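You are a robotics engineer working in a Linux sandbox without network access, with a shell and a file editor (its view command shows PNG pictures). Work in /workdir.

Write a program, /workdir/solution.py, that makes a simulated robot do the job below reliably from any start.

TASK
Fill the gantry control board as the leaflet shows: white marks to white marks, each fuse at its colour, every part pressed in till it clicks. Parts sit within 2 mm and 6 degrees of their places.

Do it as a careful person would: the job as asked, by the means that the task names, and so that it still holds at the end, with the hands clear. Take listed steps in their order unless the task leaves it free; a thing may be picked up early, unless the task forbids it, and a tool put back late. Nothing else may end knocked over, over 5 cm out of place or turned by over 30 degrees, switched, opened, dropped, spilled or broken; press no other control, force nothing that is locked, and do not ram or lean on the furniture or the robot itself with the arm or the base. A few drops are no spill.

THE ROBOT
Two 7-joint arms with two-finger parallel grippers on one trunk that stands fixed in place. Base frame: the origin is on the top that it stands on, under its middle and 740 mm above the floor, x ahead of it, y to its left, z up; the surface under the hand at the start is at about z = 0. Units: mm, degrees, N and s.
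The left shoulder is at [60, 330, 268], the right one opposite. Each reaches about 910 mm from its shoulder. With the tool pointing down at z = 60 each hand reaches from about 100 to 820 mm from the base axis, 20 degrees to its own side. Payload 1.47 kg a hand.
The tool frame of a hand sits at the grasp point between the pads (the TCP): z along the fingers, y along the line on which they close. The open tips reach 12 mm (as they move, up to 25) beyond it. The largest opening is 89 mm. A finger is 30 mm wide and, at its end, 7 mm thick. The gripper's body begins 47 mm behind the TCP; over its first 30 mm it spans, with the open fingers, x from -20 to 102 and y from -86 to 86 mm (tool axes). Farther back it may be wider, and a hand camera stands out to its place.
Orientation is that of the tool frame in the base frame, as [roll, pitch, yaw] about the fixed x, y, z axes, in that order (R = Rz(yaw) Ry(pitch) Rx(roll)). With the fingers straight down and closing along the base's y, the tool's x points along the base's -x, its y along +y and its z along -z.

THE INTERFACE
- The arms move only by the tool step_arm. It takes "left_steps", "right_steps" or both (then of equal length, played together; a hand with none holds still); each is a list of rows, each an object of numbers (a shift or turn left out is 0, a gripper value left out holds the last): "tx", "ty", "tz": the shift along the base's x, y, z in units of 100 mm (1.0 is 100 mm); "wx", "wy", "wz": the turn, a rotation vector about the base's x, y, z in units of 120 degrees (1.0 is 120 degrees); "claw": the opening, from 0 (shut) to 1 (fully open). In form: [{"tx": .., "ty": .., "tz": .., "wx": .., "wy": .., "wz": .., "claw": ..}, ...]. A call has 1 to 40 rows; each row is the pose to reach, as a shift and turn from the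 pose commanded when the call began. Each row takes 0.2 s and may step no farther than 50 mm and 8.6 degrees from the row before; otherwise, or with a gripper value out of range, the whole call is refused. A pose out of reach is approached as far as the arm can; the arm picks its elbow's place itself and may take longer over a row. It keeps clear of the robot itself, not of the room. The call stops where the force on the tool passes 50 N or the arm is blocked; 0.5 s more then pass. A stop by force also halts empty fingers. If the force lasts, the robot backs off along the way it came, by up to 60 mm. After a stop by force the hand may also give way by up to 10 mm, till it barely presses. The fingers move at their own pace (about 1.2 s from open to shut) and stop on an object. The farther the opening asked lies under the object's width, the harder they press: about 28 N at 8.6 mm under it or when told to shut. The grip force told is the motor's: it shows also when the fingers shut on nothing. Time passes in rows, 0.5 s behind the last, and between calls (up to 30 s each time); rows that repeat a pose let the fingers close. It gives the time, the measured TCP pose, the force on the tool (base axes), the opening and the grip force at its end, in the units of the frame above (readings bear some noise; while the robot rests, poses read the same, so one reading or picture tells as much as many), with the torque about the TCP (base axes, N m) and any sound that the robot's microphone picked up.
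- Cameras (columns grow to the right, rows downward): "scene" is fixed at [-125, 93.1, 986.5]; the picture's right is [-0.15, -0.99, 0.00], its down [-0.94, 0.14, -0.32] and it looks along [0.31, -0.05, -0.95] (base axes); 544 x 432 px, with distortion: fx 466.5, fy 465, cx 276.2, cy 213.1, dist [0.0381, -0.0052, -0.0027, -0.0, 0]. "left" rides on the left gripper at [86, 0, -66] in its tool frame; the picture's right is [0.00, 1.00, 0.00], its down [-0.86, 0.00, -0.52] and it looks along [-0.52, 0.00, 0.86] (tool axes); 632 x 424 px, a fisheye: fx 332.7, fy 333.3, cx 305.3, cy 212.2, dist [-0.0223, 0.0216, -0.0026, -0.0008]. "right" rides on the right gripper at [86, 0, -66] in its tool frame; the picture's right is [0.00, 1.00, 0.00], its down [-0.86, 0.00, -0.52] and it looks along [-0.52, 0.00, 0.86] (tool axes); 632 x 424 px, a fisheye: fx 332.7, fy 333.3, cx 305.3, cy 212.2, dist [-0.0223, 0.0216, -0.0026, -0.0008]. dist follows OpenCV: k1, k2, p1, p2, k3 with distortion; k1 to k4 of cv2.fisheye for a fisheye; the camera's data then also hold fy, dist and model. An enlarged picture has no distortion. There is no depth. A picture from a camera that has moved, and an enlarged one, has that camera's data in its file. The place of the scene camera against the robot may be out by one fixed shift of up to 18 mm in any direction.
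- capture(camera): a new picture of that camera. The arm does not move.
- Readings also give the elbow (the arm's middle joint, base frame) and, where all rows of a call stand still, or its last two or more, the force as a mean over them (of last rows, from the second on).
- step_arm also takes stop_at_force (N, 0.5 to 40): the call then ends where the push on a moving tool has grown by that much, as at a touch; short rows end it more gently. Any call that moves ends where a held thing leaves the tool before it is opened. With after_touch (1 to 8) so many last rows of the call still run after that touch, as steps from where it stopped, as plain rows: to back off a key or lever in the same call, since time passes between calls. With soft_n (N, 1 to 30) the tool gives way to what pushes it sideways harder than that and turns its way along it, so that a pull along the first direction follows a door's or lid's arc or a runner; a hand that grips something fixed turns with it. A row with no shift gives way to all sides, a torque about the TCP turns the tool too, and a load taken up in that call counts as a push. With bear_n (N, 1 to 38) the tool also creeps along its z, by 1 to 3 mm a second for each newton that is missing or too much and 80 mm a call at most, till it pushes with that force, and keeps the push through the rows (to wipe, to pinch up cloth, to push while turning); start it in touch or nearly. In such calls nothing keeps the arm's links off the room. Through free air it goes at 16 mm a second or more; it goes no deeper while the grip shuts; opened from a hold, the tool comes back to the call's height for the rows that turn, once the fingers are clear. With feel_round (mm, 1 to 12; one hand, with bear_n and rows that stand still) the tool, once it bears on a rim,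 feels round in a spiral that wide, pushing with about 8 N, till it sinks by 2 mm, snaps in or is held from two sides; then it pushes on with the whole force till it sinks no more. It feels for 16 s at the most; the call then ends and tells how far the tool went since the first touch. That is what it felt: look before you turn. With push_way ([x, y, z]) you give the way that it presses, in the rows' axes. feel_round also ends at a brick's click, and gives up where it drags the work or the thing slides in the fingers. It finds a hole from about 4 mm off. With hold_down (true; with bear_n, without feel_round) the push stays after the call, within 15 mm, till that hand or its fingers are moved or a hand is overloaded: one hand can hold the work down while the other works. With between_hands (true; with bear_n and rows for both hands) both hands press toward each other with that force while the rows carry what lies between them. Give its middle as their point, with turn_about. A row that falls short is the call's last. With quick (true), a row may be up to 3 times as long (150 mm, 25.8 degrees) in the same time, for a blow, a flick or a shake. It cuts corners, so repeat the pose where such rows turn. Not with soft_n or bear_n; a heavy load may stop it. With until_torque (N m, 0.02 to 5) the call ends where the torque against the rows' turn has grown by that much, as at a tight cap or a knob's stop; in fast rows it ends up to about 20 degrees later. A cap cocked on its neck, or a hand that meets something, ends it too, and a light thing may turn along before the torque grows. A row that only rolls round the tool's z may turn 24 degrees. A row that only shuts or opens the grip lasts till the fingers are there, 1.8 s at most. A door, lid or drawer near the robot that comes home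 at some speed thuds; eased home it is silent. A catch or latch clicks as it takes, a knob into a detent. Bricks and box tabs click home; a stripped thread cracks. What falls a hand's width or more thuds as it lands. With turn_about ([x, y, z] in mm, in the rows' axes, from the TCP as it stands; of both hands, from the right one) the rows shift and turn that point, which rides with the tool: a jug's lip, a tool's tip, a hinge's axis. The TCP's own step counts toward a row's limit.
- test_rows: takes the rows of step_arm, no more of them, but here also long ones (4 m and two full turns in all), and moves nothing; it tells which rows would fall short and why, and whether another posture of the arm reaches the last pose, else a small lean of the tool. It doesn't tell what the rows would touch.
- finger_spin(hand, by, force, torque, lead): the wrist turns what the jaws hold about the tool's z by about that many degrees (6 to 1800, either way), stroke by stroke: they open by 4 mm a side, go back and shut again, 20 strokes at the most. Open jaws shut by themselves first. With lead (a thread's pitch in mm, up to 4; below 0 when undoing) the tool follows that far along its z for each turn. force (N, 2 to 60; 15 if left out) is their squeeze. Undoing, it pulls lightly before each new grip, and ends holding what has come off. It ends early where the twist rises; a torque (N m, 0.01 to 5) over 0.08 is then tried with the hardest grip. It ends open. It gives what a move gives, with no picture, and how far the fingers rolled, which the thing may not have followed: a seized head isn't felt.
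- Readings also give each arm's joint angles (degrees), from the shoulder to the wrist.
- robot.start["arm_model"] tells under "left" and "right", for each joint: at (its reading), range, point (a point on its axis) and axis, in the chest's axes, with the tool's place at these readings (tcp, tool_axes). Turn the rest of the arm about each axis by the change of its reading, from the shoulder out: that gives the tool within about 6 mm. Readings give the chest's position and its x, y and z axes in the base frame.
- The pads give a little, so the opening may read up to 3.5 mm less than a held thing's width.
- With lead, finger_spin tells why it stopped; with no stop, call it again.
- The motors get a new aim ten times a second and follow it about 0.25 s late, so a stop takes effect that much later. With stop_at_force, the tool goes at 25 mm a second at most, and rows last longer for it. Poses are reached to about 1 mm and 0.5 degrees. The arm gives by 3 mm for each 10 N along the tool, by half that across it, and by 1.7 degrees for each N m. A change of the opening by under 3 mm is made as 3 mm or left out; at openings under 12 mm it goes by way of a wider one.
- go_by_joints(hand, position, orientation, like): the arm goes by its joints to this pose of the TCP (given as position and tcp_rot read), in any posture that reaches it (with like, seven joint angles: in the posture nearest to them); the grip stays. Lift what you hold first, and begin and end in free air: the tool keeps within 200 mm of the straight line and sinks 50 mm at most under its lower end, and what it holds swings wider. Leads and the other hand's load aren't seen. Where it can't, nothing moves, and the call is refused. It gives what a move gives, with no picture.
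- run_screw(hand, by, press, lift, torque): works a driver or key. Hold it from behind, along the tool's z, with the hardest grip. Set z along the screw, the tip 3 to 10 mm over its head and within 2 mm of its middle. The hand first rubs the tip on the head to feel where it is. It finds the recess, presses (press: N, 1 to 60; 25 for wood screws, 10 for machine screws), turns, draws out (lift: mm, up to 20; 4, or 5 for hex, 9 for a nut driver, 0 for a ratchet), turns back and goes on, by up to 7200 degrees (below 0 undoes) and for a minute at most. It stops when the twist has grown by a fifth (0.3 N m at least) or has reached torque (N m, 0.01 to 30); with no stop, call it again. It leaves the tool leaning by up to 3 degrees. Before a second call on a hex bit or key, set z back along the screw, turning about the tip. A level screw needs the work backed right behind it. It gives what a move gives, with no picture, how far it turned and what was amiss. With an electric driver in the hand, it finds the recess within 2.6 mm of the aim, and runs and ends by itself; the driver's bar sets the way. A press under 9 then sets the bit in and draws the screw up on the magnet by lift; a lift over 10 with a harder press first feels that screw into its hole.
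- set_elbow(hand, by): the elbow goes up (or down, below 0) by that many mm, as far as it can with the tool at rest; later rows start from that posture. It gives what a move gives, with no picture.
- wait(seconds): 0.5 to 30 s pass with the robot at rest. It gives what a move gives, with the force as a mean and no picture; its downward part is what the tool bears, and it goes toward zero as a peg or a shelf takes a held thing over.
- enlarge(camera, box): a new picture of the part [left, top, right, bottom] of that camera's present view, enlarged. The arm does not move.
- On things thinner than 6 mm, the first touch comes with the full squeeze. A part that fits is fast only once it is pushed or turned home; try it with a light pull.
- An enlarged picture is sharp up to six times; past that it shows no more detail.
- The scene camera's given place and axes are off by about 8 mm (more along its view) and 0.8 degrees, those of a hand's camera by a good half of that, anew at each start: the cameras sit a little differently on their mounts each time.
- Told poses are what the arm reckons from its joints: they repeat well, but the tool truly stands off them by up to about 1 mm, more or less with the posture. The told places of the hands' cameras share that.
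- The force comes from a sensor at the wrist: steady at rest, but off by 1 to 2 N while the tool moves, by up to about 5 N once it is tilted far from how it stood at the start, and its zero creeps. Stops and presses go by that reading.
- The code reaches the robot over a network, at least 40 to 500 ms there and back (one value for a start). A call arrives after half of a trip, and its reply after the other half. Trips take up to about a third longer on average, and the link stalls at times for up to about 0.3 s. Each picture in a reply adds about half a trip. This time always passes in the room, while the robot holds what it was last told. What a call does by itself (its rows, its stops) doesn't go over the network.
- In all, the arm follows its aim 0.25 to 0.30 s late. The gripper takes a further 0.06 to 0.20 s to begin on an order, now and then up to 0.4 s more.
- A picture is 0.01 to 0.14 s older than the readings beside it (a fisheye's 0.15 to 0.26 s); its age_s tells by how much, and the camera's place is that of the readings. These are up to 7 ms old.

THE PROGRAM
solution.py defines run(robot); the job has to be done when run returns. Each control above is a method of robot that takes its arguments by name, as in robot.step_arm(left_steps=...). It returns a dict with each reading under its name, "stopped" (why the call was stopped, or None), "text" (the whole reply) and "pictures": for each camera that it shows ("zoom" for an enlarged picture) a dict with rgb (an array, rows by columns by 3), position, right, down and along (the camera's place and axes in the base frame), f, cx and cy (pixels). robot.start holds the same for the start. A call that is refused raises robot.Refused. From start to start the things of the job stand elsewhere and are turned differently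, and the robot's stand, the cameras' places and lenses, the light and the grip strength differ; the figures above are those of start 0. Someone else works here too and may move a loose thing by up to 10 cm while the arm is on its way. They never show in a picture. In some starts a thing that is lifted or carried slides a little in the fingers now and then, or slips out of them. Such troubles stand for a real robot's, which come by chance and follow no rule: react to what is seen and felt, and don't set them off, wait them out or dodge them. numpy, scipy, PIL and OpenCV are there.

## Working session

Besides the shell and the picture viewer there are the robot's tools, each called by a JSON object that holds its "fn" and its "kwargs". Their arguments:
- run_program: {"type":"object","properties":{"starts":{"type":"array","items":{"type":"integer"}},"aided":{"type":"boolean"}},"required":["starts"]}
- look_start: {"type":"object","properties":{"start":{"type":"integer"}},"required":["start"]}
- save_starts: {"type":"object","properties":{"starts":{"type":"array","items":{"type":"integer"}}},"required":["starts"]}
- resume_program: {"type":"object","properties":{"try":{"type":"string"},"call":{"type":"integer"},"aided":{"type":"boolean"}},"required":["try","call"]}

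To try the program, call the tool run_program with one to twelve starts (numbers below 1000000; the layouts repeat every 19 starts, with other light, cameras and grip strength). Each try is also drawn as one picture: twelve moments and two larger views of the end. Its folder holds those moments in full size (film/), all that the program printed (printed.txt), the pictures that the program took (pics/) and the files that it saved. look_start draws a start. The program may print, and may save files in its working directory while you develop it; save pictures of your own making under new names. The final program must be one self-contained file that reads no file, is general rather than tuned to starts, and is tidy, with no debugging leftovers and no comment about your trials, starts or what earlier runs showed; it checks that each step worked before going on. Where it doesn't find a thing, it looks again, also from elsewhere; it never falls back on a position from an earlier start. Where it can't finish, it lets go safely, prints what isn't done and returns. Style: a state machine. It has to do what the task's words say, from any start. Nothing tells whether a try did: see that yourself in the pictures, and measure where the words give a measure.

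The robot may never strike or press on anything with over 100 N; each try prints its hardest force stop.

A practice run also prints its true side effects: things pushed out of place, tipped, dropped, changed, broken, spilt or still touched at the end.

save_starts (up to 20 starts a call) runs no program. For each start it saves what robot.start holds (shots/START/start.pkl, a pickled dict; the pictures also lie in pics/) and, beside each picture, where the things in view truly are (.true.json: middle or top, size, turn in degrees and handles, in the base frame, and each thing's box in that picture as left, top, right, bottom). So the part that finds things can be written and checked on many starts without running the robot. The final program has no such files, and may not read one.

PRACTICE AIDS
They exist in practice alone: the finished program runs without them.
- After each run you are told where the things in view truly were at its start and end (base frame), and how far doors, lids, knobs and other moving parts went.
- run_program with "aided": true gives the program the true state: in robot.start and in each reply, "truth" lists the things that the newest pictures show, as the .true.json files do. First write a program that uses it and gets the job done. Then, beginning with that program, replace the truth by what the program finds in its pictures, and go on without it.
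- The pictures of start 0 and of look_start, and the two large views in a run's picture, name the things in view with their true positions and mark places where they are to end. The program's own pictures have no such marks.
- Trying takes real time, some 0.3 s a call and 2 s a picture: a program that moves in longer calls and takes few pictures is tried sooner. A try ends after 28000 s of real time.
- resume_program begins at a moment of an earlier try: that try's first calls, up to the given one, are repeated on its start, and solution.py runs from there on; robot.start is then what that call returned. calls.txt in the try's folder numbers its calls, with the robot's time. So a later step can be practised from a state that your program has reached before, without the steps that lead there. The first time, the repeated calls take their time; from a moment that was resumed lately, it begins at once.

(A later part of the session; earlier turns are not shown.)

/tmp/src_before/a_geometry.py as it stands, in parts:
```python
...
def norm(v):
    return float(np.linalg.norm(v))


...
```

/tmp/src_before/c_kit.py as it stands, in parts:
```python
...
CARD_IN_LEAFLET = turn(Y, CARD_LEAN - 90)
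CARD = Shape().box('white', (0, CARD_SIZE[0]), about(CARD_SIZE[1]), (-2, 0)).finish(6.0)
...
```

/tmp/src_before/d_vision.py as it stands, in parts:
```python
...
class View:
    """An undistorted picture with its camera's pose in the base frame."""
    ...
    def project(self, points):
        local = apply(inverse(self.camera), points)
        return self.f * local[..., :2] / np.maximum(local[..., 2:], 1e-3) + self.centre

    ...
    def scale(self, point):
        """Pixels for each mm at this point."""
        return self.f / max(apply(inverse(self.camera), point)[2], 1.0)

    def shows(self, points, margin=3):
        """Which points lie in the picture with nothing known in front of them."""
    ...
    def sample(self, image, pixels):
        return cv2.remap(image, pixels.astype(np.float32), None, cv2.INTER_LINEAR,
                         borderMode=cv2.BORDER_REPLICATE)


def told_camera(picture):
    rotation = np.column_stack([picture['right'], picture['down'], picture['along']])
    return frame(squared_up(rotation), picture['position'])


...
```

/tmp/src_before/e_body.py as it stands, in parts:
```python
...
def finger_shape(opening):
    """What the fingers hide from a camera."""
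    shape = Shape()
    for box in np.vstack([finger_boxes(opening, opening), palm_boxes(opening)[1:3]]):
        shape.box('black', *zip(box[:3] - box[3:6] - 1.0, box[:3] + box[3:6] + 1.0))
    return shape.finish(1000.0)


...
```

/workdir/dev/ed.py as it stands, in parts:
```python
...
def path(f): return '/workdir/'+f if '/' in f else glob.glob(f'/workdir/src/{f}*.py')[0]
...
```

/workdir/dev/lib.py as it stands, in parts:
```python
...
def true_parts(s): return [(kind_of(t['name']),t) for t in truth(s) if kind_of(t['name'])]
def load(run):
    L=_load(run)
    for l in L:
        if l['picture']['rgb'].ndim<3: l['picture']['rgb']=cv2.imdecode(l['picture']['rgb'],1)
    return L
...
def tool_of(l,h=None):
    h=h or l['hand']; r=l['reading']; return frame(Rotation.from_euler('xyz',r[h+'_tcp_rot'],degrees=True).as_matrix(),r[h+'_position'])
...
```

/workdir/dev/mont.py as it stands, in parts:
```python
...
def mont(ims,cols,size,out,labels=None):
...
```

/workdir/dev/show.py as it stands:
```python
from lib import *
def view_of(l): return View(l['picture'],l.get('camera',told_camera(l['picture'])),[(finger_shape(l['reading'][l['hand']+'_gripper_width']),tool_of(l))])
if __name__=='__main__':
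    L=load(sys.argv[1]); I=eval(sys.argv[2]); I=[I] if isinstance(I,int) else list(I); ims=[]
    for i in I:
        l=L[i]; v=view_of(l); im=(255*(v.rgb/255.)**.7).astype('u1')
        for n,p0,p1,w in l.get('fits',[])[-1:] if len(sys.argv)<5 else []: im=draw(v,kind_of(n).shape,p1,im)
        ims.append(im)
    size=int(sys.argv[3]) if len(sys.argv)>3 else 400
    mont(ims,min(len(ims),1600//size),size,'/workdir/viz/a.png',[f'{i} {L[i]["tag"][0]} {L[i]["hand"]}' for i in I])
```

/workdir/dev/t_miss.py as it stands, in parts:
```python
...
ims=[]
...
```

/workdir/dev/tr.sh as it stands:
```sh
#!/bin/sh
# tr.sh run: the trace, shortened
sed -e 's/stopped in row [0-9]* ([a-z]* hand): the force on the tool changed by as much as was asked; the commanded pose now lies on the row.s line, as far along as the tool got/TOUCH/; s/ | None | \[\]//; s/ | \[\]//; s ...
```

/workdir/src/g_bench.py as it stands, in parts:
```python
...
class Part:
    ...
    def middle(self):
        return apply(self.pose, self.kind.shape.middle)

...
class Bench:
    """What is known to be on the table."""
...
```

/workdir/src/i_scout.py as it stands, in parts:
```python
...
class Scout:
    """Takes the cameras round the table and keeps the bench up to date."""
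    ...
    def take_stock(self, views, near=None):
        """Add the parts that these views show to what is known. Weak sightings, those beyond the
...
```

```bash
cd /workdir && dev/tr.sh 028_start22 | grep -v "{} pos" | cut -c1-200 | awk '/give_up/{f=1} f' | grep -v "held#\|goal \|saf\|height#" | head -130; echo; dev/tr.sh 028_start25 | grep -v "{} pos" | cut -c1-170 | grep -v "held#\|goal \|saf\|^\[.*\(verify\|release\|choose\|pick\|route\)"
```

```text
[S162 c535 t=799 real=961] give_up MOTOR Z
[S163 c535 t=799 real=961] choose MOTOR Z
[S164 c535 t=799 real=961] locate 2200 uF
 inspect [405.25 -266.94 8.99] (([405.28, -266.8 , 8.66]), ([1. , -0.01, -0.]), 0.53)
[S165 c541 t=806 real=970] approach 2200 uF
 plan [405.28 -266.8 9.03] ('left', 24.9, 'hold1 w18 +6 z[-0.67 0. -0.74] x[0.74 -0. -0.67] tip[6.46 -0.04 22.66] A16')
 followed#134 capacitor worth 0.74 sup 0.89 moved [0.37 -0.28 -0.07] turned [0.07 0.08 0.13]
[S166 c551 t=825 real=985] pick 2200 uF
 test: left hand would fall short: row 4, 5 (row 4: the arm would meet the other arm; short by 15.0 mm and 0.0 degrees; no clear posture reaches the last pose from here; it does with the tool turned b
 test: left hand would fall short: row 3, 4, 5 (row 3: the arm would meet the other arm; short by 11.0 mm and 0.0 degrees; no clear posture reaches the last pose from here; it does with the tool turne
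[S167 c559 t=833 real=992] route 2200 uF
[S168 c561 t=834 real=995] lay_down 2200 uF
[S169 c568 t=846 real=1005] locate 2200 uF
 inspect [301.27 239.81 15.04] (([292.1 , 240.17, 9.42]), ([1. , 0.03, -0.01]), 0.64)
[S170 c574 t=854 real=1014] approach 2200 uF
 plan [292.1 240.17 9.13] ('left', 4.8, 'hold1 w18 +13 z[-1. -0.03 0.01] x[-0.01 -0. -1.] tip[-7.22 -0.22 -1.95] A78')
 followed#138 capacitor worth 0.55 sup 0.86 moved [-0. -0.03 0.33] turned [-0.06 0.22 0.15]
[S171 c578 t=870 real=1035] pick 2200 uF
[S172 c584 t=878 real=1042] route 2200 uF
 meeting hold1 w18 +13 z[-1. -0.02 0.] x[-0. 0.01 -1.] tip[-6.8 0.14 -1.44] A78 -> hold1 w18 +11 z[0. 0. -1.] x[-0. -1. 0.] tip[0. 0. 16.34] A93 [('left', ([289.38, 43.24, 87.58]), ([0.02, -0.71, -0.7
[S173 c586 t=879 real=1045] pass_over 2200 uF
 followed#140 capacitor worth 0.30 sup 0.91 moved [-0.3 -0.5 -0.33] turned [-0.44 -0.06 -0.87]
[S174 c601 t=902 real=1071] route 2200 uF
[S175 c603 t=904 real=1073] insert 2200 uF
 #613 right {'bear_n': 28, 'push_way': [-0.0, -0.0, -1.0], 'feel_round': 3} pos [326.9, -13.7, 60.6] F [-0.2, 0.0, 0.5] w 17.7 g 28.0 | stopped in row 3 (right hand): it sank and bears again, or is he
[S176 c613 t=923 real=1100] release 2200 uF
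[S177 c616 t=927 real=1103] verify 2200 uF
[S178 c618 t=928 real=1106] choose 2200 uF
[S179 c618 t=928 real=1106] locate 20 A
 inspect [370.19 -301.1 5.6] None
[S180 c624 t=934 real=1114] locate 20 A
 inspect [394.1 -301.95 5.6] None
[S181 c630 t=941 real=1122] locate 20 A
 inspect [343.69 -301.64 5.6] None
[S182 c636 t=949 real=1131] locate 20 A
[S183 c636 t=949 real=1131] survey 20 A
[S184 c674 t=996 real=1189] locate 20 A
 inspect [417.69 -301.44 5.6] None
[S185 c681 t=1011 real=1203] locate 20 A
 inspect [645.63 -301.56 5.6] None
[S186 c688 t=1024 real=1216] locate 20 A
 inspect [677.12 -301.79 5.6] None
[S187 c696 t=1035 real=1227] locate 20 A
[S188 c696 t=1035 real=1227] survey 20 A
[S189 c735 t=1092 real=1294] locate 20 A
 inspect [450.23 -302.49 2.65] None
[S190 c744 t=1111 real=1311] locate 20 A
 inspect [496.32 -301.68 2.61] None
[S191 c754 t=1125 real=1326] locate 20 A
 inspect [535.23 -301.79 2.6] None
[S192 c763 t=1138 real=1340] locate 20 A
 inspect [570.6 -301.36 2.61] None
[S193 c772 t=1150 real=1354] locate 20 A
[S194 c772 t=1150 real=1354] survey 20 A
[S195 c810 t=1201 real=1417] locate 20 A
 inspect [232.13 -122.94 2.73] (([236.57, -132.47, 8.96]), ([1., -0., 0.]), 0.73)
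[S196 c816 t=1218 real=1433] approach 20 A
 plan [236.57 -132.47 9.51] ('right', 6.6, 'hold1 w5.4 +13 z[-0.98 0. -0.21] x[-0.21 0. 0.98] tip[6.82 0. -9.93] A25')
 followed#206 yellow fuse worth 0.80 sup 0.95 moved [0.18 -0.32 0.12] turned [-0.23 0.02 -0.11]
[S197 c821 t=1230 real=1446] pick 20 A
[S198 c827 t=1237 real=1454] route 20 A
 meeting hold1 w5.4 +13 z[-0.98 0. -0.21] x[-0.21 0. 0.98] tip[7.24 -0.15 -9.8] A24 -> hold1 w5.4 +11 z[0.21 0. -0.98] x[-0.98 0. -0.21] tip[-0.17 0. 7.28] A106 [('right', ([289.77, -50.01, 94.73]), (
[S199 c829 t=1238 real=1456] pass_over 20 A
 followed#208 yellow fuse worth 0.35 sup 0.96 moved [0.35 0.14 0.38] turned [0.39 1.54 0.45]
[S200 c842 t=1259 real=1484] route 20 A
[S201 c844 t=1260 real=1487] insert 20 A
 #854 left {'bear_n': 28, 'push_way': [-0.0, -0.0, -1.0], 'feel_round': 3} pos [238.1, -33.3, 51.5] F [-0.1, 0.8, 1.2] w 5.5 g 26.6 | stopped in row 3 (left hand): it sank and bears again, or is held 
[S202 c854 t=1283 real=1523] release 20 A
[S203 c857 t=1286 real=1526] verify 20 A
[S204 c859 t=1287 real=1528] choose 20 A
[S205 c859 t=1287 real=1528] locate 15 A
 inspect [433.8 -15.37 2.65] (([434.1 , -14.85, 2.48]), ([0., 1., -0.]), 0.58)
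[S206 c866 t=1299 real=1542] approach 15 A
 plan [434.1 -14.85 2.73] ('left', 6.8, 'hold0 w19 +13 z[0. -1. 0.] x[0. 0. 1.] tip[0. -2.21 -10.99] A18')
 followed#215 blue fuse worth 0.77 sup 0.87 moved [0.22 0.08 -0.02] turned [0.1 -0.27 -0.01]
[S207 c872 t=1313 real=1557] pick 15 A
[S208 c878 t=1322 real=1565] route 15 A
 meeting hold0 w19 +13 z[0. -1. -0.01] x[0. -0.01 1.] tip[0.26 -2.46 -11.59] A15 -> hold1 w5.4 +11 z[0. 0. -1.] x[-1. 0. 0.] tip[0. 0. 6.78] A122 [('left', ([290.26, -73.93, 90.92]), ([0. , -0.7 , -0.
[S209 c880 t=1323 real=1568] pass_over 15 A
 followed#217 blue fuse worth 0.56 sup 0.99 moved [0.37 0.06 0.27] turned [0.43 -1.02 -0.3]
[S210 c893 t=1345 real=1596] route 15 A
[S211 c895 t=1346 real=1599] insert 15 A
 #905 right {'bear_n': 28, 'push_way': [-0.0, -0.0, -1.0], 'feel_round': 3} pos [245.0, -3.6, 51.6] F [-0.3, -1.3, 2.0] w 5.2 g 26.3 | stopped in row 3 (right hand): it sank and bears again, or is hel
[S212 c905 t=1368 real=1631] release 15 A
[S213 c908 t=1372 real=1634] verify 15 A
[S214 c910 t=1373 real=1636] choose 15 A
[S215 c910 t=1373 real=1636] locate 10 A
 inspect [242.81 47.96 14.69] (([243.85, 47.54, 15.48]), ([0., 1., -0.]), 0.69)
[S216 c917 t=1383 real=1648] approach 10 A
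 plan [243.85 47.54 14.74] ('left', 20.2, 'hold0 w19 +9 z[0. -0.67 0.74] x[0. 0.74 0.67] tip[0. 10.22 13.08] A11')
 followed#224 red fuse worth 0.76 sup 0.85 moved [0.23 0.34 0.01] turned [0.02 0.04 0.02]
[S217 c922 t=1394 real=1660] pick 10 A
[S218 c928 t=1402 real=1668] route 10 A
[S219 c930 t=1403 real=1670] lay_down 10 A
[S220 c936 t=1416 real=1687] locate 10 A
 inspect [290.14 237.9 8.95] (([290.56, 243.31, 2.86]), ([0., 1., 0.]), 0.71)
[S221 c943 t=1424 real=1695] approach 10 A
 plan [290.56 243.31 2.73] ('right', 7.1, 'hold0 w19 +13 z[0. -1. -0.] x[0. 0. -1.] tip[0. -2.15 -11.] A18')
 followed#228 red fuse worth 0.81 sup 0.88 moved [-0.06 0.01 -0.05] turned [-0. -0.25 -0.04]
[S222 c950 t=1438 real=1712] pick 10 A
 TROUBLE the right hand was stopped in row 6 (right hand): the held thing left the tool; the commanded pose is now the measured one
[S223 c956 t=1446 real=1718] recover 10 A
[S224 c960 t=1450 real=1722] search 10 A
[S225 c965 t=1459 real=1729] locate 10 A
 inspect [291.22 249.19 2.67] (([290.72, 249.22, 2.68]), ([-0., 1., -0.]), 0.6)
[S226 c971 t=1466 real=1738] approach 10 A
 plan [290.72 249.22 2.71] ('right', 7.1, 'hold0 w19 +13 z[0. -1. 0.] x[0. -0. -1.] tip[0. -2.17 -11.] A18')
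 followed#232 red fuse worth 0.81 sup 0.88 moved [-0.18 -0.43 -0.06] turned [-0.01 -0.3 -0.01]
[S227 c978 t=1482 real=1753] pick 10 A
[S228 c985 t=1492 real=1760] route 10 A
 meeting hold0 w19 +13 z[-0. -1. -0.] x[-0. 0. -1.] tip[-0.29 -2.42 -11.35] A15 -> hold1 w5.4 +11 z[0. 0. -1.] x[-1. 0. 0.] tip[0. 0. 6.96] A122 [('right', ([290.25, -166.21, 90.83]), ([0. , 0.71, -0.
[S229 c987 t=1493 real=1763] pass_over 10 A
 followed#234 red fuse worth 0.43 sup 0.99 moved [0.35 -0.14 -0.11] turned [0.51 0.39 0.07]
[S230 c1000 t=1513 real=1787] route 10 A
[S231 c1002 t=1514 real=1790] insert 10 A
 #1012 left {'bear_n': 28, 'push_way': [-0.0, -0.0, -1.0], 'feel_round': 3} pos [245.7, 25.4, 51.9] F [0.1, 0.5, 1.4] w 5.2 g 26.3 | stopped in row 3 (left hand): it sank and bears again, or is held f
[S232 c1012 t=1535 real=1817] release 10 A
[S233 c1015 t=1538 real=1821] verify 10 A
[S234 c1017 t=1539 real=1823] choose 10 A
[S235 c1017 t=1539 real=1823] locate RELAY A
[S236 c1017 t=1539 real=1823] approach RELAY A
 plan [183.62 131.69 17.54] ('right', 0.4, 'hold0 w27 +13 z[0. 0. -1.] x[0. 1. 0.] tip[0. 0.01 10.06] A394')
 followed#239 relay worth 0.78 sup 0.95 moved [-0.27 -0.54 -0.02] turned [0.06 -0.03 -0.07]
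[S237 c1024 t=1552 real=1835] pick RELAY A
[S238 c1030 t=1559 real=1842] route RELAY A
[S239 c1032 t=1560 real=1844] insert RELAY A
 #1041 right {'bear_n': 28, 'push_way': [-0.0, -0.0, -1.0], 'feel_round': 3} pos [246.8, 128.1, 59.2] F [0.1, -0.5, 0.6] w 26.7 g 27.7 | stopped in row 3 (right hand): it sank and bears again, or is h
[S240 c1041 t=1574 real=1865] release RELAY A
[S241 c1044 t=1578 real=1868] verify RELAY A
[S242 c1046 t=1579 real=1870] choose RELAY A

[S0 c0 t=0 real=0] begin None
[S1 c2 t=2 real=2] survey None
[S3 c73 t=92 real=130] locate PROCESSOR
[S4 c73 t=92 real=130] approach PROCESSOR
 plan [541.33 209.38 9.5] ('left', 11.9, 'hold0 w26 +13 z[0. 0.2 -0.98] x[0. -0.98 -0.2] tip[-1. 0.32 8.96] A48')
 followed#22 processor worth 0.69 sup 0.81 moved [-0.21 -0.25 0.25] turned [-0.14 0.04 0.13]
[S7 c86 t=136 real=166] lay_down PROCESSOR
[S8 c92 t=149 real=179] locate PROCESSOR
[S9 c92 t=149 real=179] approach PROCESSOR
 plan [369.25 279.87 9.46] ('left', 0.4, 'hold1 w12 +13 z[0. 0. -1.] x[1. 0. 0.] tip[-1. 0. 6.11] A172')
 followed#24 processor worth 0.59 sup 0.86 moved [0.21 -0.34 -0.08] turned [0.13 0.29 -0.13]
[S12 c105 t=163 real=195] insert PROCESSOR
 #114 left {'bear_n': 28, 'push_way': [-0.0, -0.0, -1.0], 'feel_round': 3} pos [315.2, -57.4, 51.8] F [1.0, -0.6, -0.1] w 12.5 g 28.1 | stopped in row 3 (left hand): it s
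 height#28 1.4416887697916314
[S16 c119 t=185 real=226] locate DRIVER X
[S17 c119 t=185 real=226] approach DRIVER X
 plan [276.45 260.21 11.54] ('right', 1.1, 'hold1 w12.25 +13 z[0. 0. -1.] x[-1. 0. -0.] tip[1.52 0. 6.83] A132')
 followed#29 driver worth 0.70 sup 0.90 moved [-1.27 -0.17 0.17] turned [-0.43 0.03 0.24]
[S20 c134 t=207 real=251] insert DRIVER X
 #143 right {'bear_n': 28, 'push_way': [-0.0, -0.0, -1.0], 'feel_round': 3} pos [301.6, 125.1, 52.7] F [-0.7, -0.7, 1.2] w 12.5 g 28.0 | stopped in row 3 (right hand): it
 height#33 0.6812838662313663
[S24 c148 t=232 real=287] locate DRIVER Y
[S25 c148 t=232 real=287] approach DRIVER Y
 plan [378.14 205.36 11.44] ('left', 0.4, 'hold0 w13.8 +13 z[0. 0. -1.] x[0. 1. 0.] tip[1.5 0.01 6.82] A117')
 followed#34 driver worth 0.76 sup 0.83 moved [-0.77 0.18 0.13] turned [-0.13 0.06 -0.06]
[S28 c162 t=250 real=305] insert DRIVER Y
 #171 left {'bear_n': 28, 'push_way': [-0.0, -0.0, -1.0], 'feel_round': 3} pos [302.9, 76.6, 51.8] F [-0.4, 0.9, 1.0] w 14.0 g 27.7 | stopped in row 3 (left hand): it san
 height#38 0.5261867331003298
[S32 c176 t=269 real=331] locate DRIVER Z
[S33 c176 t=269 real=331] approach DRIVER Z
 plan [302.58 203.14 11.47] ('left', 0.4, 'hold0 w13.8 +13 z[0. 0. -1.] x[0. 1. 0.] tip[1.5 0.02 6.83] A117')
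 followed#39 driver worth 0.68 sup 0.83 moved [-0.72 -0.09 0.1] turned [0.07 -0.03 0.5]
[S36 c189 t=286 real=349] insert DRIVER Z
 #198 left {'bear_n': 28, 'push_way': [-0.0, -0.0, -1.0], 'feel_round': 3} pos [301.5, 28.9, 52.0] F [-0.4, 0.3, 0.6] w 14.0 g 27.9 | stopped in row 3 (left hand): it san
 height#43 0.6171762572747372
[S40 c203 t=310 real=383] locate MOTOR X
[S41 c203 t=310 real=383] approach MOTOR X
 plan [132.8 -108.78 11.99] ('left', 0.5, 'hold1 w22 +13 z[-0.01 0. -1.] x[-1. 0. 0.01] tip[-0.03 0. 5.06] A139')
 followed#44 terminal block worth 0.79 sup 0.90 moved [-0.66 0.87 0.03] turned [0.01 -0.05 -0.21]
[S44 c216 t=325 real=399] insert MOTOR X
 #225 left {'bear_n': 28, 'push_way': [-0.0, -0.0, -1.0], 'feel_round': 3} pos [351.6, 124.5, 53.0] F [-0.4, 0.1, 1.2] w 22.0 g 27.7 | stopped in row 3 (left hand): it sa
 height#48 0.7042899687086246
[S48 c230 t=346 real=430] locate MOTOR Y
[S49 c230 t=346 real=430] approach MOTOR Y
 plan [175.59 -151.5 11.97] ('left', 0.4, 'hold0 w13 +13 z[0. -0. -1.] x[0. 1. -0.] tip[0. -0. 5.01] A235')
 followed#49 terminal block worth 0.71 sup 0.83 moved [0.37 1.48 0.1] turned [-0.07 0.11 -0.48]
[S52 c243 t=361 real=446] insert MOTOR Y
 #252 left {'bear_n': 28, 'push_way': [-0.0, -0.0, -1.0], 'feel_round': 3} pos [350.6, 78.5, 52.7] F [-0.6, -0.3, -0.4] w 12.8 g 27.5 | stopped in row 3 (left hand): it s
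 height#53 0.5838643121548115
[S56 c257 t=386 real=481] locate MOTOR Z
[S57 c257 t=386 real=481] approach MOTOR Z
 plan [322.86 -305.35 11.99] ('right', 0.5, 'hold1 w22 +13 z[-0. 0. -1.] x[-1. 0. 0.] tip[-0.01 0. 5.02] A139')
 followed#54 terminal block worth 0.66 sup 0.88 moved [0.92 0.51 -0.05] turned [-0.12 -0.33 0.3]
[S60 c270 t=403 real=499] insert MOTOR Z
 #279 right {'bear_n': 28, 'push_way': [-0.0, -0.0, -1.0], 'feel_round': 3} pos [350.3, 28.7, 52.3] F [0.3, 0.3, 0.8] w 22.0 g 27.8 | stopped in row 3 (right hand): it sa
 height#58 0.4753058090824913
[S64 c284 t=426 real=528] locate 2200 uF
 inspect [419.02 -39.32 8.83] (([418.34, -37.88, 8.15]), ([0.9 , -0.44, -0.01]), 0.66)
[S65 c290 t=433 real=536] approach 2200 uF
 plan [418.34 -37.88 9.12] ('right', 5.5, 'hold1 w18 +13 z[-0.9 0.44 0.01] x[0.01 -0. 1.] tip[-6.47 3.17 3.55] A108')
 followed#61 capacitor worth 0.74 sup 0.88 moved [0.48 0.09 -0.22] turned [-0.11 -0.24 0.28]
 meeting hold1 w18 +13 z[-0.93 0.37 -0.] x[-0. -0. 1.] tip[-6.37 2.21 3.94] A108 -> hold1 w18 +11 z[0. 0. -1.] x[-0. -1. 0.] tip[0. 0. 21.97] A62 [('right', ([287.68, -43
[S68 c303 t=458 real=567] pass_over 2200 uF
 TROUBLE the left arm has no posture for that pose
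[S69 c305 t=464 real=573] recover 2200 uF
 meeting hold1 w18 +13 z[-0.93 0.37 -0.01] x[-0.01 -0. 1.] tip[-6.33 2.34 3.81] A108 -> hold1 w18 +11 z[0. 0. -1.] x[-0. -1. 0.] tip[0. 0. 21.97] A62 [('right', ([292.45,
[S71 c308 t=466 real=578] pass_over 2200 uF
 followed#64 capacitor worth 0.32 sup 0.88 moved [-0.28 -0.2 -0.36] turned [-1.01 0.29 -0.67]
[S73 c322 t=486 real=604] insert 2200 uF
 REFUSED go_by_joints left it found no way there; n from [290.1 -120. 105.4] [46. 10. 8. 141. 124. 39. 147.] to [326.88 -14.87 135.35] [52. 1. 0. 133. 0. 46. -38.]
 #333 left {'bear_n': 28, 'push_way': [-0.0, -0.0, -1.0], 'feel_round': 3} pos [327.3, -14.5, 55.6] F [-0.2, 0.0, 0.6] w 17.5 g 28.2 | stopped in row 3 (left hand): it sa
 height#68 0.035807729210731054
[S77 c338 t=515 real=647] locate 20 A
 inspect [411.24 -168.2 2.66] (([411.87, -167.74, 2.4]), ([0., 1., -0.]), 0.78)
[S78 c345 t=524 real=658] approach 20 A
 plan [411.87 -167.74 2.76] ('right', 11.0, 'hold0 w19 +9 z[0. -1. 0.] x[0. -0. -1.] tip[0. -2.19 0.51] A63')
 followed#71 yellow fuse worth 0.78 sup 0.88 moved [0.07 0.19 0.03] turned [0.03 -0.04 0.01]
[S81 c358 t=540 real=676] lay_down 20 A
[S82 c364 t=552 real=688] locate 20 A
 inspect [289.79 237.35 2.7] (([290.34, 237.38, 2.87]), ([0., 1., 0.]), 0.74)
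[S83 c373 t=564 real=702] approach 20 A
 plan [290.34 237.38 2.74] ('right', 7.1, 'hold0 w19 +13 z[0. -1. -0.] x[0. 0. -1.] tip[0. -2.17 -11.] A18')
 followed#75 yellow fuse worth 0.81 sup 0.88 moved [-0.22 0.09 -0.02] turned [0.08 -0.11 -0.07]
 meeting hold0 w19 +13 z[-0. -1. 0.01] x[-0. -0.01 -1.] tip[-0.75 -2.82 -11.9] A15 -> hold1 w5.4 +11 z[0. 0. -1.] x[-1. 0. 0.] tip[0. 0. 6.4] A122 [('right', ([290.73, -1
[S86 c388 t=587 real=727] pass_over 20 A
 followed#77 yellow fuse worth 0.58 sup 0.99 moved [0.83 0. -0.26] turned [-0.14 -0.97 -0.41]
[S88 c403 t=610 real=758] insert 20 A
 #413 left {'bear_n': 28, 'push_way': [-0.0, -0.0, -1.0], 'feel_round': 3} pos [245.7, -34.5, 50.2] F [-0.2, 0.8, 1.4] w 5.2 g 26.5 | stopped in row 3 (left hand): it san
 height#81 0.33405910109213144
[S92 c418 t=631 real=786] locate 15 A
 inspect [412.17 -203.08 2.65] (([412.86, -202.26, 3.33]), ([0., 1., -0.]), 0.71)
[S93 c425 t=641 real=797] approach 15 A
 plan [412.86 -202.26 2.72] ('left', 11.9, 'hold2 w19.85 +13 z[-0. -1. 0.] x[1. -0. 0.] tip[-0. -2.17 3.] A74')
 followed#84 blue fuse worth 0.76 sup 0.85 moved [0.08 -0.34 0.01] turned [0.14 0.16 0.2]
[S96 c440 t=663 real=820] lay_down 15 A
[S97 c446 t=674 real=833] locate 15 A
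 inspect [309.67 237.57 2.17] (([309.59, 237.47, 2.98]), ([-0., 1., -0.]), 0.74)
[S98 c453 t=683 real=844] approach 15 A
 plan [309.59 237.47 2.76] ('left', 6.7, 'hold0 w19 +13 z[0. -1. 0.] x[0. -0. -1.] tip[0. -2.25 -10.99] A18')
 followed#88 blue fuse worth 0.80 sup 0.89 moved [0.31 -0.14 0.01] turned [-0.09 -0.33 -0.02]
 meeting hold0 w19 +13 z[0. -1. 0.] x[0. -0. -1.] tip[-0.2 -2.87 -11.69] A16 -> hold1 w5.4 +11 z[0. 0. -1.] x[-1. 0. 0.] tip[0. 0. 6.59] A122 [('left', ([289.74, 45.88, 9
[S101 c467 t=702 real=865] pass_over 15 A
 followed#90 blue fuse worth 0.34 sup 0.99 moved [-1.22 -0.15 -0.01] turned [0.19 -0.36 -0.15]
[S103 c482 t=723 real=893] insert 15 A
 #492 right {'bear_n': 28, 'push_way': [-0.0, -0.0, -1.0], 'feel_round': 3} pos [244.2, -3.3, 51.8] F [-0.3, -0.9, 1.6] w 5.2 g 26.7 | stopped in row 3 (right hand): it s
 height#94 0.6085610686372269
[S107 c497 t=748 real=928] locate 10 A
 inspect [382.32 -126.78 2.71] (([386.96, -123.98, 11.9]), ([-0.66, 0.63, -0.41]), 0.7)
[S108 c504 t=758 real=937] approach 10 A
 plan [386.96 -123.98 12.01] ('right', 12.8, 'hold2 w19.85 +13 z[0.72 -0.7 0.] x[-0.7 -0.72 0.] tip[4.7 3.8 3.] A46')
 followed#97 red fuse worth 0.61 sup 0.85 moved [-0.11 0.45 -0.12] turned [0.07 0.03 -0.21]
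[S111 c517 t=778 real=958] lay_down 10 A
[S112 c523 t=792 real=973] locate 10 A
 inspect [289.85 237.15 8.23] (([285.1 , 236.71, 2.6]), ([-0., 1., -0.]), 0.8)
[S113 c532 t=804 real=984] approach 10 A
 plan [285.1 236.71 2.73] ('right', 7.1, 'hold0 w19 +13 z[0. -1. 0.] x[0. -0. -1.] tip[0. -2.2 -11.] A18')
 followed#101 red fuse worth 0.82 sup 0.89 moved [0.39 0.01 -0.03] turned [-0.03 -0.3 0.03]
 meeting hold0 w19 +13 z[0. -1. 0.] x[0. -0. -1.] tip[0.05 -2.08 -11.51] A14 -> hold1 w5.4 +11 z[0. 0. -1.] x[-1. 0. 0.] tip[0. 0. 6.78] A122 [('right', ([289.97, -166.48
[S116 c548 t=830 real=1009] pass_over 10 A
 followed#103 red fuse worth 0.54 sup 0.99 moved [0.09 -0.35 0.46] turned [0.21 1.07 1.02]
[S118 c563 t=851 real=1031] insert 10 A
 #573 left {'bear_n': 28, 'push_way': [-0.0, -0.0, -1.0], 'feel_round': 3} pos [244.7, 26.0, 51.5] F [-0.1, 0.9, 1.8] w 5.2 g 27.1 | stopped in row 3 (left hand): it sank
 height#107 0.47647942461714043
[S122 c578 t=875 real=1061] locate RELAY A
[S123 c578 t=875 real=1061] approach RELAY A
 plan [198.33 -81.74 17.52] ('left', 0.1, 'hold0 w27 +13 z[0. 0. -1.] x[0. 1. 0.] tip[0. 0.01 10.03] A394')
 followed#108 relay worth 0.74 sup 0.95 moved [-0.22 0.81 0.01] turned [0.15 -0.03 -0.15]
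[S126 c591 t=892 real=1076] insert RELAY A
 #600 left {'bear_n': 28, 'push_way': [-0.0, -0.0, -1.0], 'feel_round': 3} pos [246.9, 128.2, 58.5] F [-0.3, 0.0, 0.5] w 26.8 g 27.3 | stopped in row 3 (left hand): it sa
 height#112 -0.4030107279507078
[S130 c605 t=908 real=1098] locate RELAY B
[S131 c605 t=908 real=1098] approach RELAY B
 plan [154.67 25.88 17.59] ('left', 0.1, 'hold1 w27 +13 z[-0.01 0. -1.] x[-1. 0. 0.01] tip[-0.02 0. 10.1] A394')
 followed#113 relay worth 0.76 sup 0.96 moved [-0.5 0.88 0.03] turned [-0.09 0.42 -0.25]
[S134 c618 t=925 real=1115] insert RELAY B
 #627 left {'bear_n': 28, 'push_way': [-0.0, -0.0, -1.0], 'feel_round': 3} pos [246.4, 75.5, 58.8] F [0.4, 0.7, 0.8] w 26.8 g 28.2 | stopped in row 3 (left hand): it sank
 height#117 0.35105115995725455
[S138 c632 t=947 real=1147] finish None
```

```bash
cd /workdir && ls runs/028_start22/ runs/028_start22/film; ls viz | head -50; ls start0 start0/pics; python - <<'E'
import json
for t in json.load(open('/workdir/shots/0/pics/000_scene.true.json'))['things'][:3]: print(t)
E
```

```text
runs/028_start22/:
bench.pkl
calls.txt
film
film.png
log.pkl
moves.pkl
pics
printed.txt
snaps.pkl
solution.py
start.pkl
states.pkl
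trace.txt

runs/028_start22/film:
00_0s.png
01_51s.png
02_85s.png
03_174s.png
04_281s.png
05_395s.png
06_606s.png
07_791s.png
08_974s.png
09_1213s.png
10_1429s.png
11_1705s.png
a.png
b.png
c.png
scenes0.png
scenes18.png
scenes9.png
start0:
pics

start0/pics:
000_left.json
000_left.png
000_right.json
000_right.png
000_scene.json
000_scene.png
{'name': 'purple stepper driver', 'centre': [117.0, 226.0, 12.0], 'size': [20.0, 23.0, 23.0], 'yaw': -151.0, 'tilt': 0, 'foot_top_z': [0.0, 23.0], 'box': [192, 262, 206, 276]}
{'name': 'green terminal block', 'centre': [575.0, -215.0, 12.0], 'size': [22.0, 13.0, 24.0], 'yaw': 99.0, 'tilt': 0, 'foot_top_z': [0.0, 24.0], 'box': [354, 58, 360, 68]}
{'name': 'purple stepper driver', 'centre': [84.0, 151.0, 12.0], 'size': [20.0, 23.0, 23.0], 'yaw': -47.0, 'tilt': 0, 'foot_top_z': [0.0, 23.0], 'box': [228, 273, 243, 286]}
```

```bash
cd /workdir/dev && cat > t_y.py <<'E'
from show import *
L=load('028_start22'); P=np.array([237,-132,10.]); ims=[];names=[]
for i,l in enumerate(L):
    if l['tag'][0]!='survey': continue
    v=view_of(l)
    if v.shows(P[None],20)[0]:
        u=v.project(P); r=45*v.scale(P)
        g=u+np.stack(np.meshgrid(*2*[np.linspace(-r,r,260)]),-1)
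        ims.append((255*(v.sample(v.rgb,g)/255.)**.7).astype('u1')); names.append(str(i))
mont(ims,6,260,'/workdir/viz/a.png',names)
E
python t_y.py; cat t_bench.py | head -50; cat t_miss.py
```

```text
from lib import *
def report(run,s):
    b=pickle.load(open(f'/workdir/runs/{run}/bench.pkl','rb')); T=truth(s)
    print('==',run,'board',b['board'][:3,3],round(heading(b['board'][:3,0]),2),[ (t['centre'],t.get('turn')) for t in T if 'board' in t['name']][:1])
    for h in HANDS: print(h,untwist(b['corr'][h]))
    L=list(b['loose']); 
    for k,t in true_parts(s):
        c=np.array(t['centre']); m=[(n,p,w) for n,p,w in L if n==k.name and norm((apply(p,k.shape.middle)-c)[:2])<15]
        r=[x for x in b['res'] if x[0]==k.name and norm((apply(x[1],k.shape.middle)-c)[:2])<15]
        print(f'{k.name:15s}',c,t.get('size'),t.get('turn'),'MISSING' if not m else f'{apply(m[0][1],k.shape.middle)-c} w{m[0][2]:.2f}', '' if not r else (r[0][3] and f'| {apply(r[0][3][0],k.shape.middle)-c} up {r[0][3][0][2,:3]} w{r[0][3][1]:.2f}'))
if __name__=='__main__':
    for a in sys.argv[1:]: report(a,int(a.split('start')[1]))
from lib import *
run=sys.argv[1]; P=np.array(eval(sys.argv[2]),float); k=kind_of(sys.argv[3])
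b=pickle.load(open(f'/workdir/runs/{run}/bench.pkl','rb')); L=load(run)
bench=Bench(board=b['board'],leaflet=b['leaflet'],holder=b['holder'])
ims=[]
for l in L[:12]:
    v=View(l['picture'],told_camera(l['picture'])@b['corr'][l['hand']],[(finger_shape(88.7),tool_of(l))])
    u=v.project(P)
    if (u>0).all() and (u<v.size).all():
        B=blobs(v,k.colours,1.1*k.shape.span); d=np.linalg.norm(B-u,axis=1)
        p=part_at_rest(v,k,u,bench)
        print(l['n'],u,v.size,v.shows(P[None]),len(B),d.argmin() if len(B) else None,d.min() if len(B) else None,p and (p.worth,p.middle))
        x,y=u.astype(int); ims.append(v.rgb[max(0,y-100):y+100,max(0,x-100):x+100])
mont(ims,4,300,'/workdir/viz/a.png')
print([(n,apply(p,kind_of(n).shape.middle),round(w,2)) for n,p,w in b['loose']])
```

View /workdir/viz/a.png

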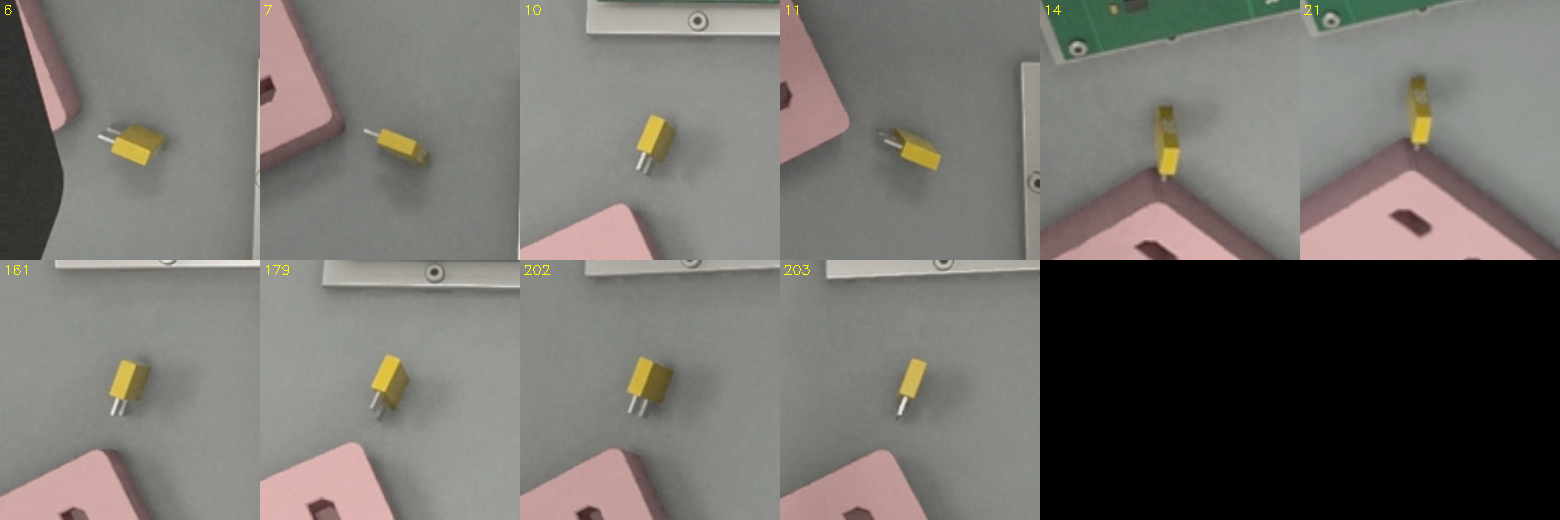

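```bash
cd /workdir/dev && cat > t_stock.py <<'E'
"""replays take_stock on the first tour of logged runs"""
from show import *
RUNS=['010_start12','010_start13']+[f'013_start{s}' for s in (2,6,8,11,15,18)]+['019_start4','024_start0','027_start1']+[os.path.basename(r) for r in sorted(glob.glob('/workdir/runs/0*')) if int(os.path.basename(r)[:3])>=28]
class Stub: pass
def setup(run):
    if not os.path.exists(f'/workdir/runs/{run}/bench.pkl'): return
    b=pickle.load(open(f'/workdir/runs/{run}/bench.pkl','rb')); L=load(run)
    if not L or (L[0].get('tag') and L[0]['tag'][0]!='survey'): return
    m=Stub(); m.rig=None; m.bench=Bench(board=b['board'],leaflet=b['leaflet'],holder=b['holder']); views=[]
    for l in L[:12]:
        if tool_of(l)[2,3]<230: continue
        v=View(l['picture'],told_camera(l['picture'])@b['corr'][l['hand']],[(finger_shape(88.7),tool_of(l)),(CARD,b['leaflet']@CARD_IN_LEAFLET)]); views.append(v)
    return Scout(m),views
def one(run):
    r=setup(run)
    if not r: return
    sc,views=r; t=time.time(); sc.take_stock(views); s=int(run.split('start')[1]); T=true_parts(s); b=sc.bench
    near=lambda p,k,c:p.kind is k and norm((p.middle-c)[:2])<18
    print(f'== {run} views {len(views)} cpu {time.time()-t:.0f} least', ' '.join(f'{p.kind.name[:6]} {p.worth:.2f}' for p in sorted(b.loose,key=lambda p:p.worth)[:3]))
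    for k,t in T:
        if not any(near(p,k,t['centre']) for p in b.loose):
            D=sorted([p for p in b.doubtful if p.kind is k],key=lambda p:-p.worth)
            print('   missing',k.name,t['centre'],t['tilt'],'doubtful:',[(near(p,k,t['centre']),round(float(p.worth),2),p.middle[:2].round().tolist()) for p in D[:4]])
    for p in b.loose:
        if not any(near(p,k,t['centre']) for k,t in T): print('   false',p.kind.name,p.middle,round(p.worth,2))
    print('   doubtful',[(p.kind.name[:6],round(float(p.worth),2)) for p in sorted(b.doubtful,key=lambda p:-p.worth)[:4]]); sys.stdout.flush()
if __name__=='__main__':
    for run in eval('RUNS'+(sys.argv[1] if len(sys.argv)>1 else '')): one(run)
E
export OMP_NUM_THREADS=1; (python t_stock.py '[::2]' > /tmp/a.txt 2>&1 &); python t_stock.py '[1::2]' > /tmp/b.txt 2>&1; sleep 15; cat /tmp/a.txt /tmp/b.txt
```

```text
== 019_start4 views 12 cpu 18 least red fu 0.35 termin 0.46 termin 0.49
   doubtful [('capaci', 0.16), ('capaci', 0.16), ('capaci', 0.16), ('termin', 0.16)]
== 027_start1 views 12 cpu 23 least blue f 0.24 capaci 0.48 driver 0.52
   doubtful [('red fu', 0.25), ('capaci', 0.16), ('capaci', 0.15), ('capaci', 0.15)]
== 024_start0 views 12 cpu 18 least proces 0.42 termin 0.44 blue f 0.44
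   doubtful [('capaci', 0.2), ('capaci', 0.16), ('capaci', 0.16), ('capaci', 0.16)]
== 028_start22 views 12 cpu 18 least red fu 0.33 termin 0.44 blue f 0.50
   missing yellow fuse [237.0, -132.0, 10.0] 90 doubtful: [(True, 0.22, [238.0, -131.0]), (False, 0.22, [130.0, -304.0]), (False, 0.22, [183.0, -304.0])]
   doubtful [('yellow', 0.22), ('yellow', 0.22), ('yellow', 0.22), ('capaci', 0.16)]
```

```bash
cd /workdir/dev && cat /tmp/a.txt /tmp/b.txt; pgrep -fa t_stock; python - <<'E'
from show import *
for run in ['010_start12','013_start2','028_start25']:
    print(os.listdir(f'/workdir/runs/{run}')); L=load(run); print([(l.get('tag'),tool_of(l)[2,3].round()) for l in L[:14]])
E
```

```text
== 019_start4 views 12 cpu 18 least red fu 0.35 termin 0.46 termin 0.49
   doubtful [('capaci', 0.16), ('capaci', 0.16), ('capaci', 0.16), ('termin', 0.16)]
== 027_start1 views 12 cpu 23 least blue f 0.24 capaci 0.48 driver 0.52
   doubtful [('red fu', 0.25), ('capaci', 0.16), ('capaci', 0.15), ('capaci', 0.15)]
== 024_start0 views 12 cpu 18 least proces 0.42 termin 0.44 blue f 0.44
   doubtful [('capaci', 0.2), ('capaci', 0.16), ('capaci', 0.16), ('capaci', 0.16)]
== 028_start22 views 12 cpu 18 least red fu 0.33 termin 0.44 blue f 0.50
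   missing yellow fuse [237.0, -132.0, 10.0] 90 doubtful: [(True, 0.22, [238.0, -131.0]), (False, 0.22, [130.0, -304.0]), (False, 0.22, [183.0, -304.0])]
   doubtful [('yellow', 0.22), ('yellow', 0.22), ('yellow', 0.22), ('capaci', 0.16)]
['film', 'calls.txt', 'solution.py', 'printed.txt', 'pics', 'log.pkl', 'film.png']
[((130, 425), np.float64(325.0)), ((340, 425), np.float64(326.0)), ((530, 425), np.float64(326.0)), ((530, 210), np.float64(326.0)), ((340, 210), np.float64(325.0)), ((130, 210), np.float64(326.0)), ((130, -5), np.float64(325.0)), ((340, -5), np.float64(325.0)), ((530, -5), np.float64(325.0)), ((530, -220), np.float64(325.0)), ((340, -220), np.float64(325.0)), ((130, -220), np.float64(325.0))]
['film', 'calls.txt', 'solution.py', 'printed.txt', 'pics', 'log.pkl', 'film.png']
[((130, 425), np.float64(315.0)), ((340, 425), np.float64(325.0)), ((530, 425), np.float64(326.0)), ((530, 210), np.float64(325.0)), ((340, 210), np.float64(325.0)), ((130, 210), np.float64(325.0)), ((130, -5), np.float64(326.0)), ((340, -5), np.float64(325.0)), ((530, -5), np.float64(326.0)), ((530, -220), np.float64(325.0)), ((340, -220), np.float64(325.0)), ((130, -220), np.float64(325.0))]
['film', 'calls.txt', 'solution.py', 'bench.pkl', 'snaps.pkl', 'trace.txt', 'start.pkl', 'printed.txt', 'moves.pkl', 'pics', 'log.pkl', 'film.png', 'states.pkl']
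[(('survey', None), np.float64(314.0)), (('survey', None), np.float64(326.0)), (('survey', None), np.float64(326.0)), (('survey', None), np.float64(325.0)), (('survey', None), np.float64(326.0)), (('survey', None), np.float64(325.0)), (('survey', None), np.float64(325.0)), (('survey', None), np.float64(326.0)), (('survey', None), np.float64(325.0)), (('survey', None), np.float64(326.0)), (('survey', None), np.float64(325.0)), (('survey', None), np.float64(326.0)), (('survey', None), np.float64(175.0)), (('survey', None), np.float64(175.0))]
```

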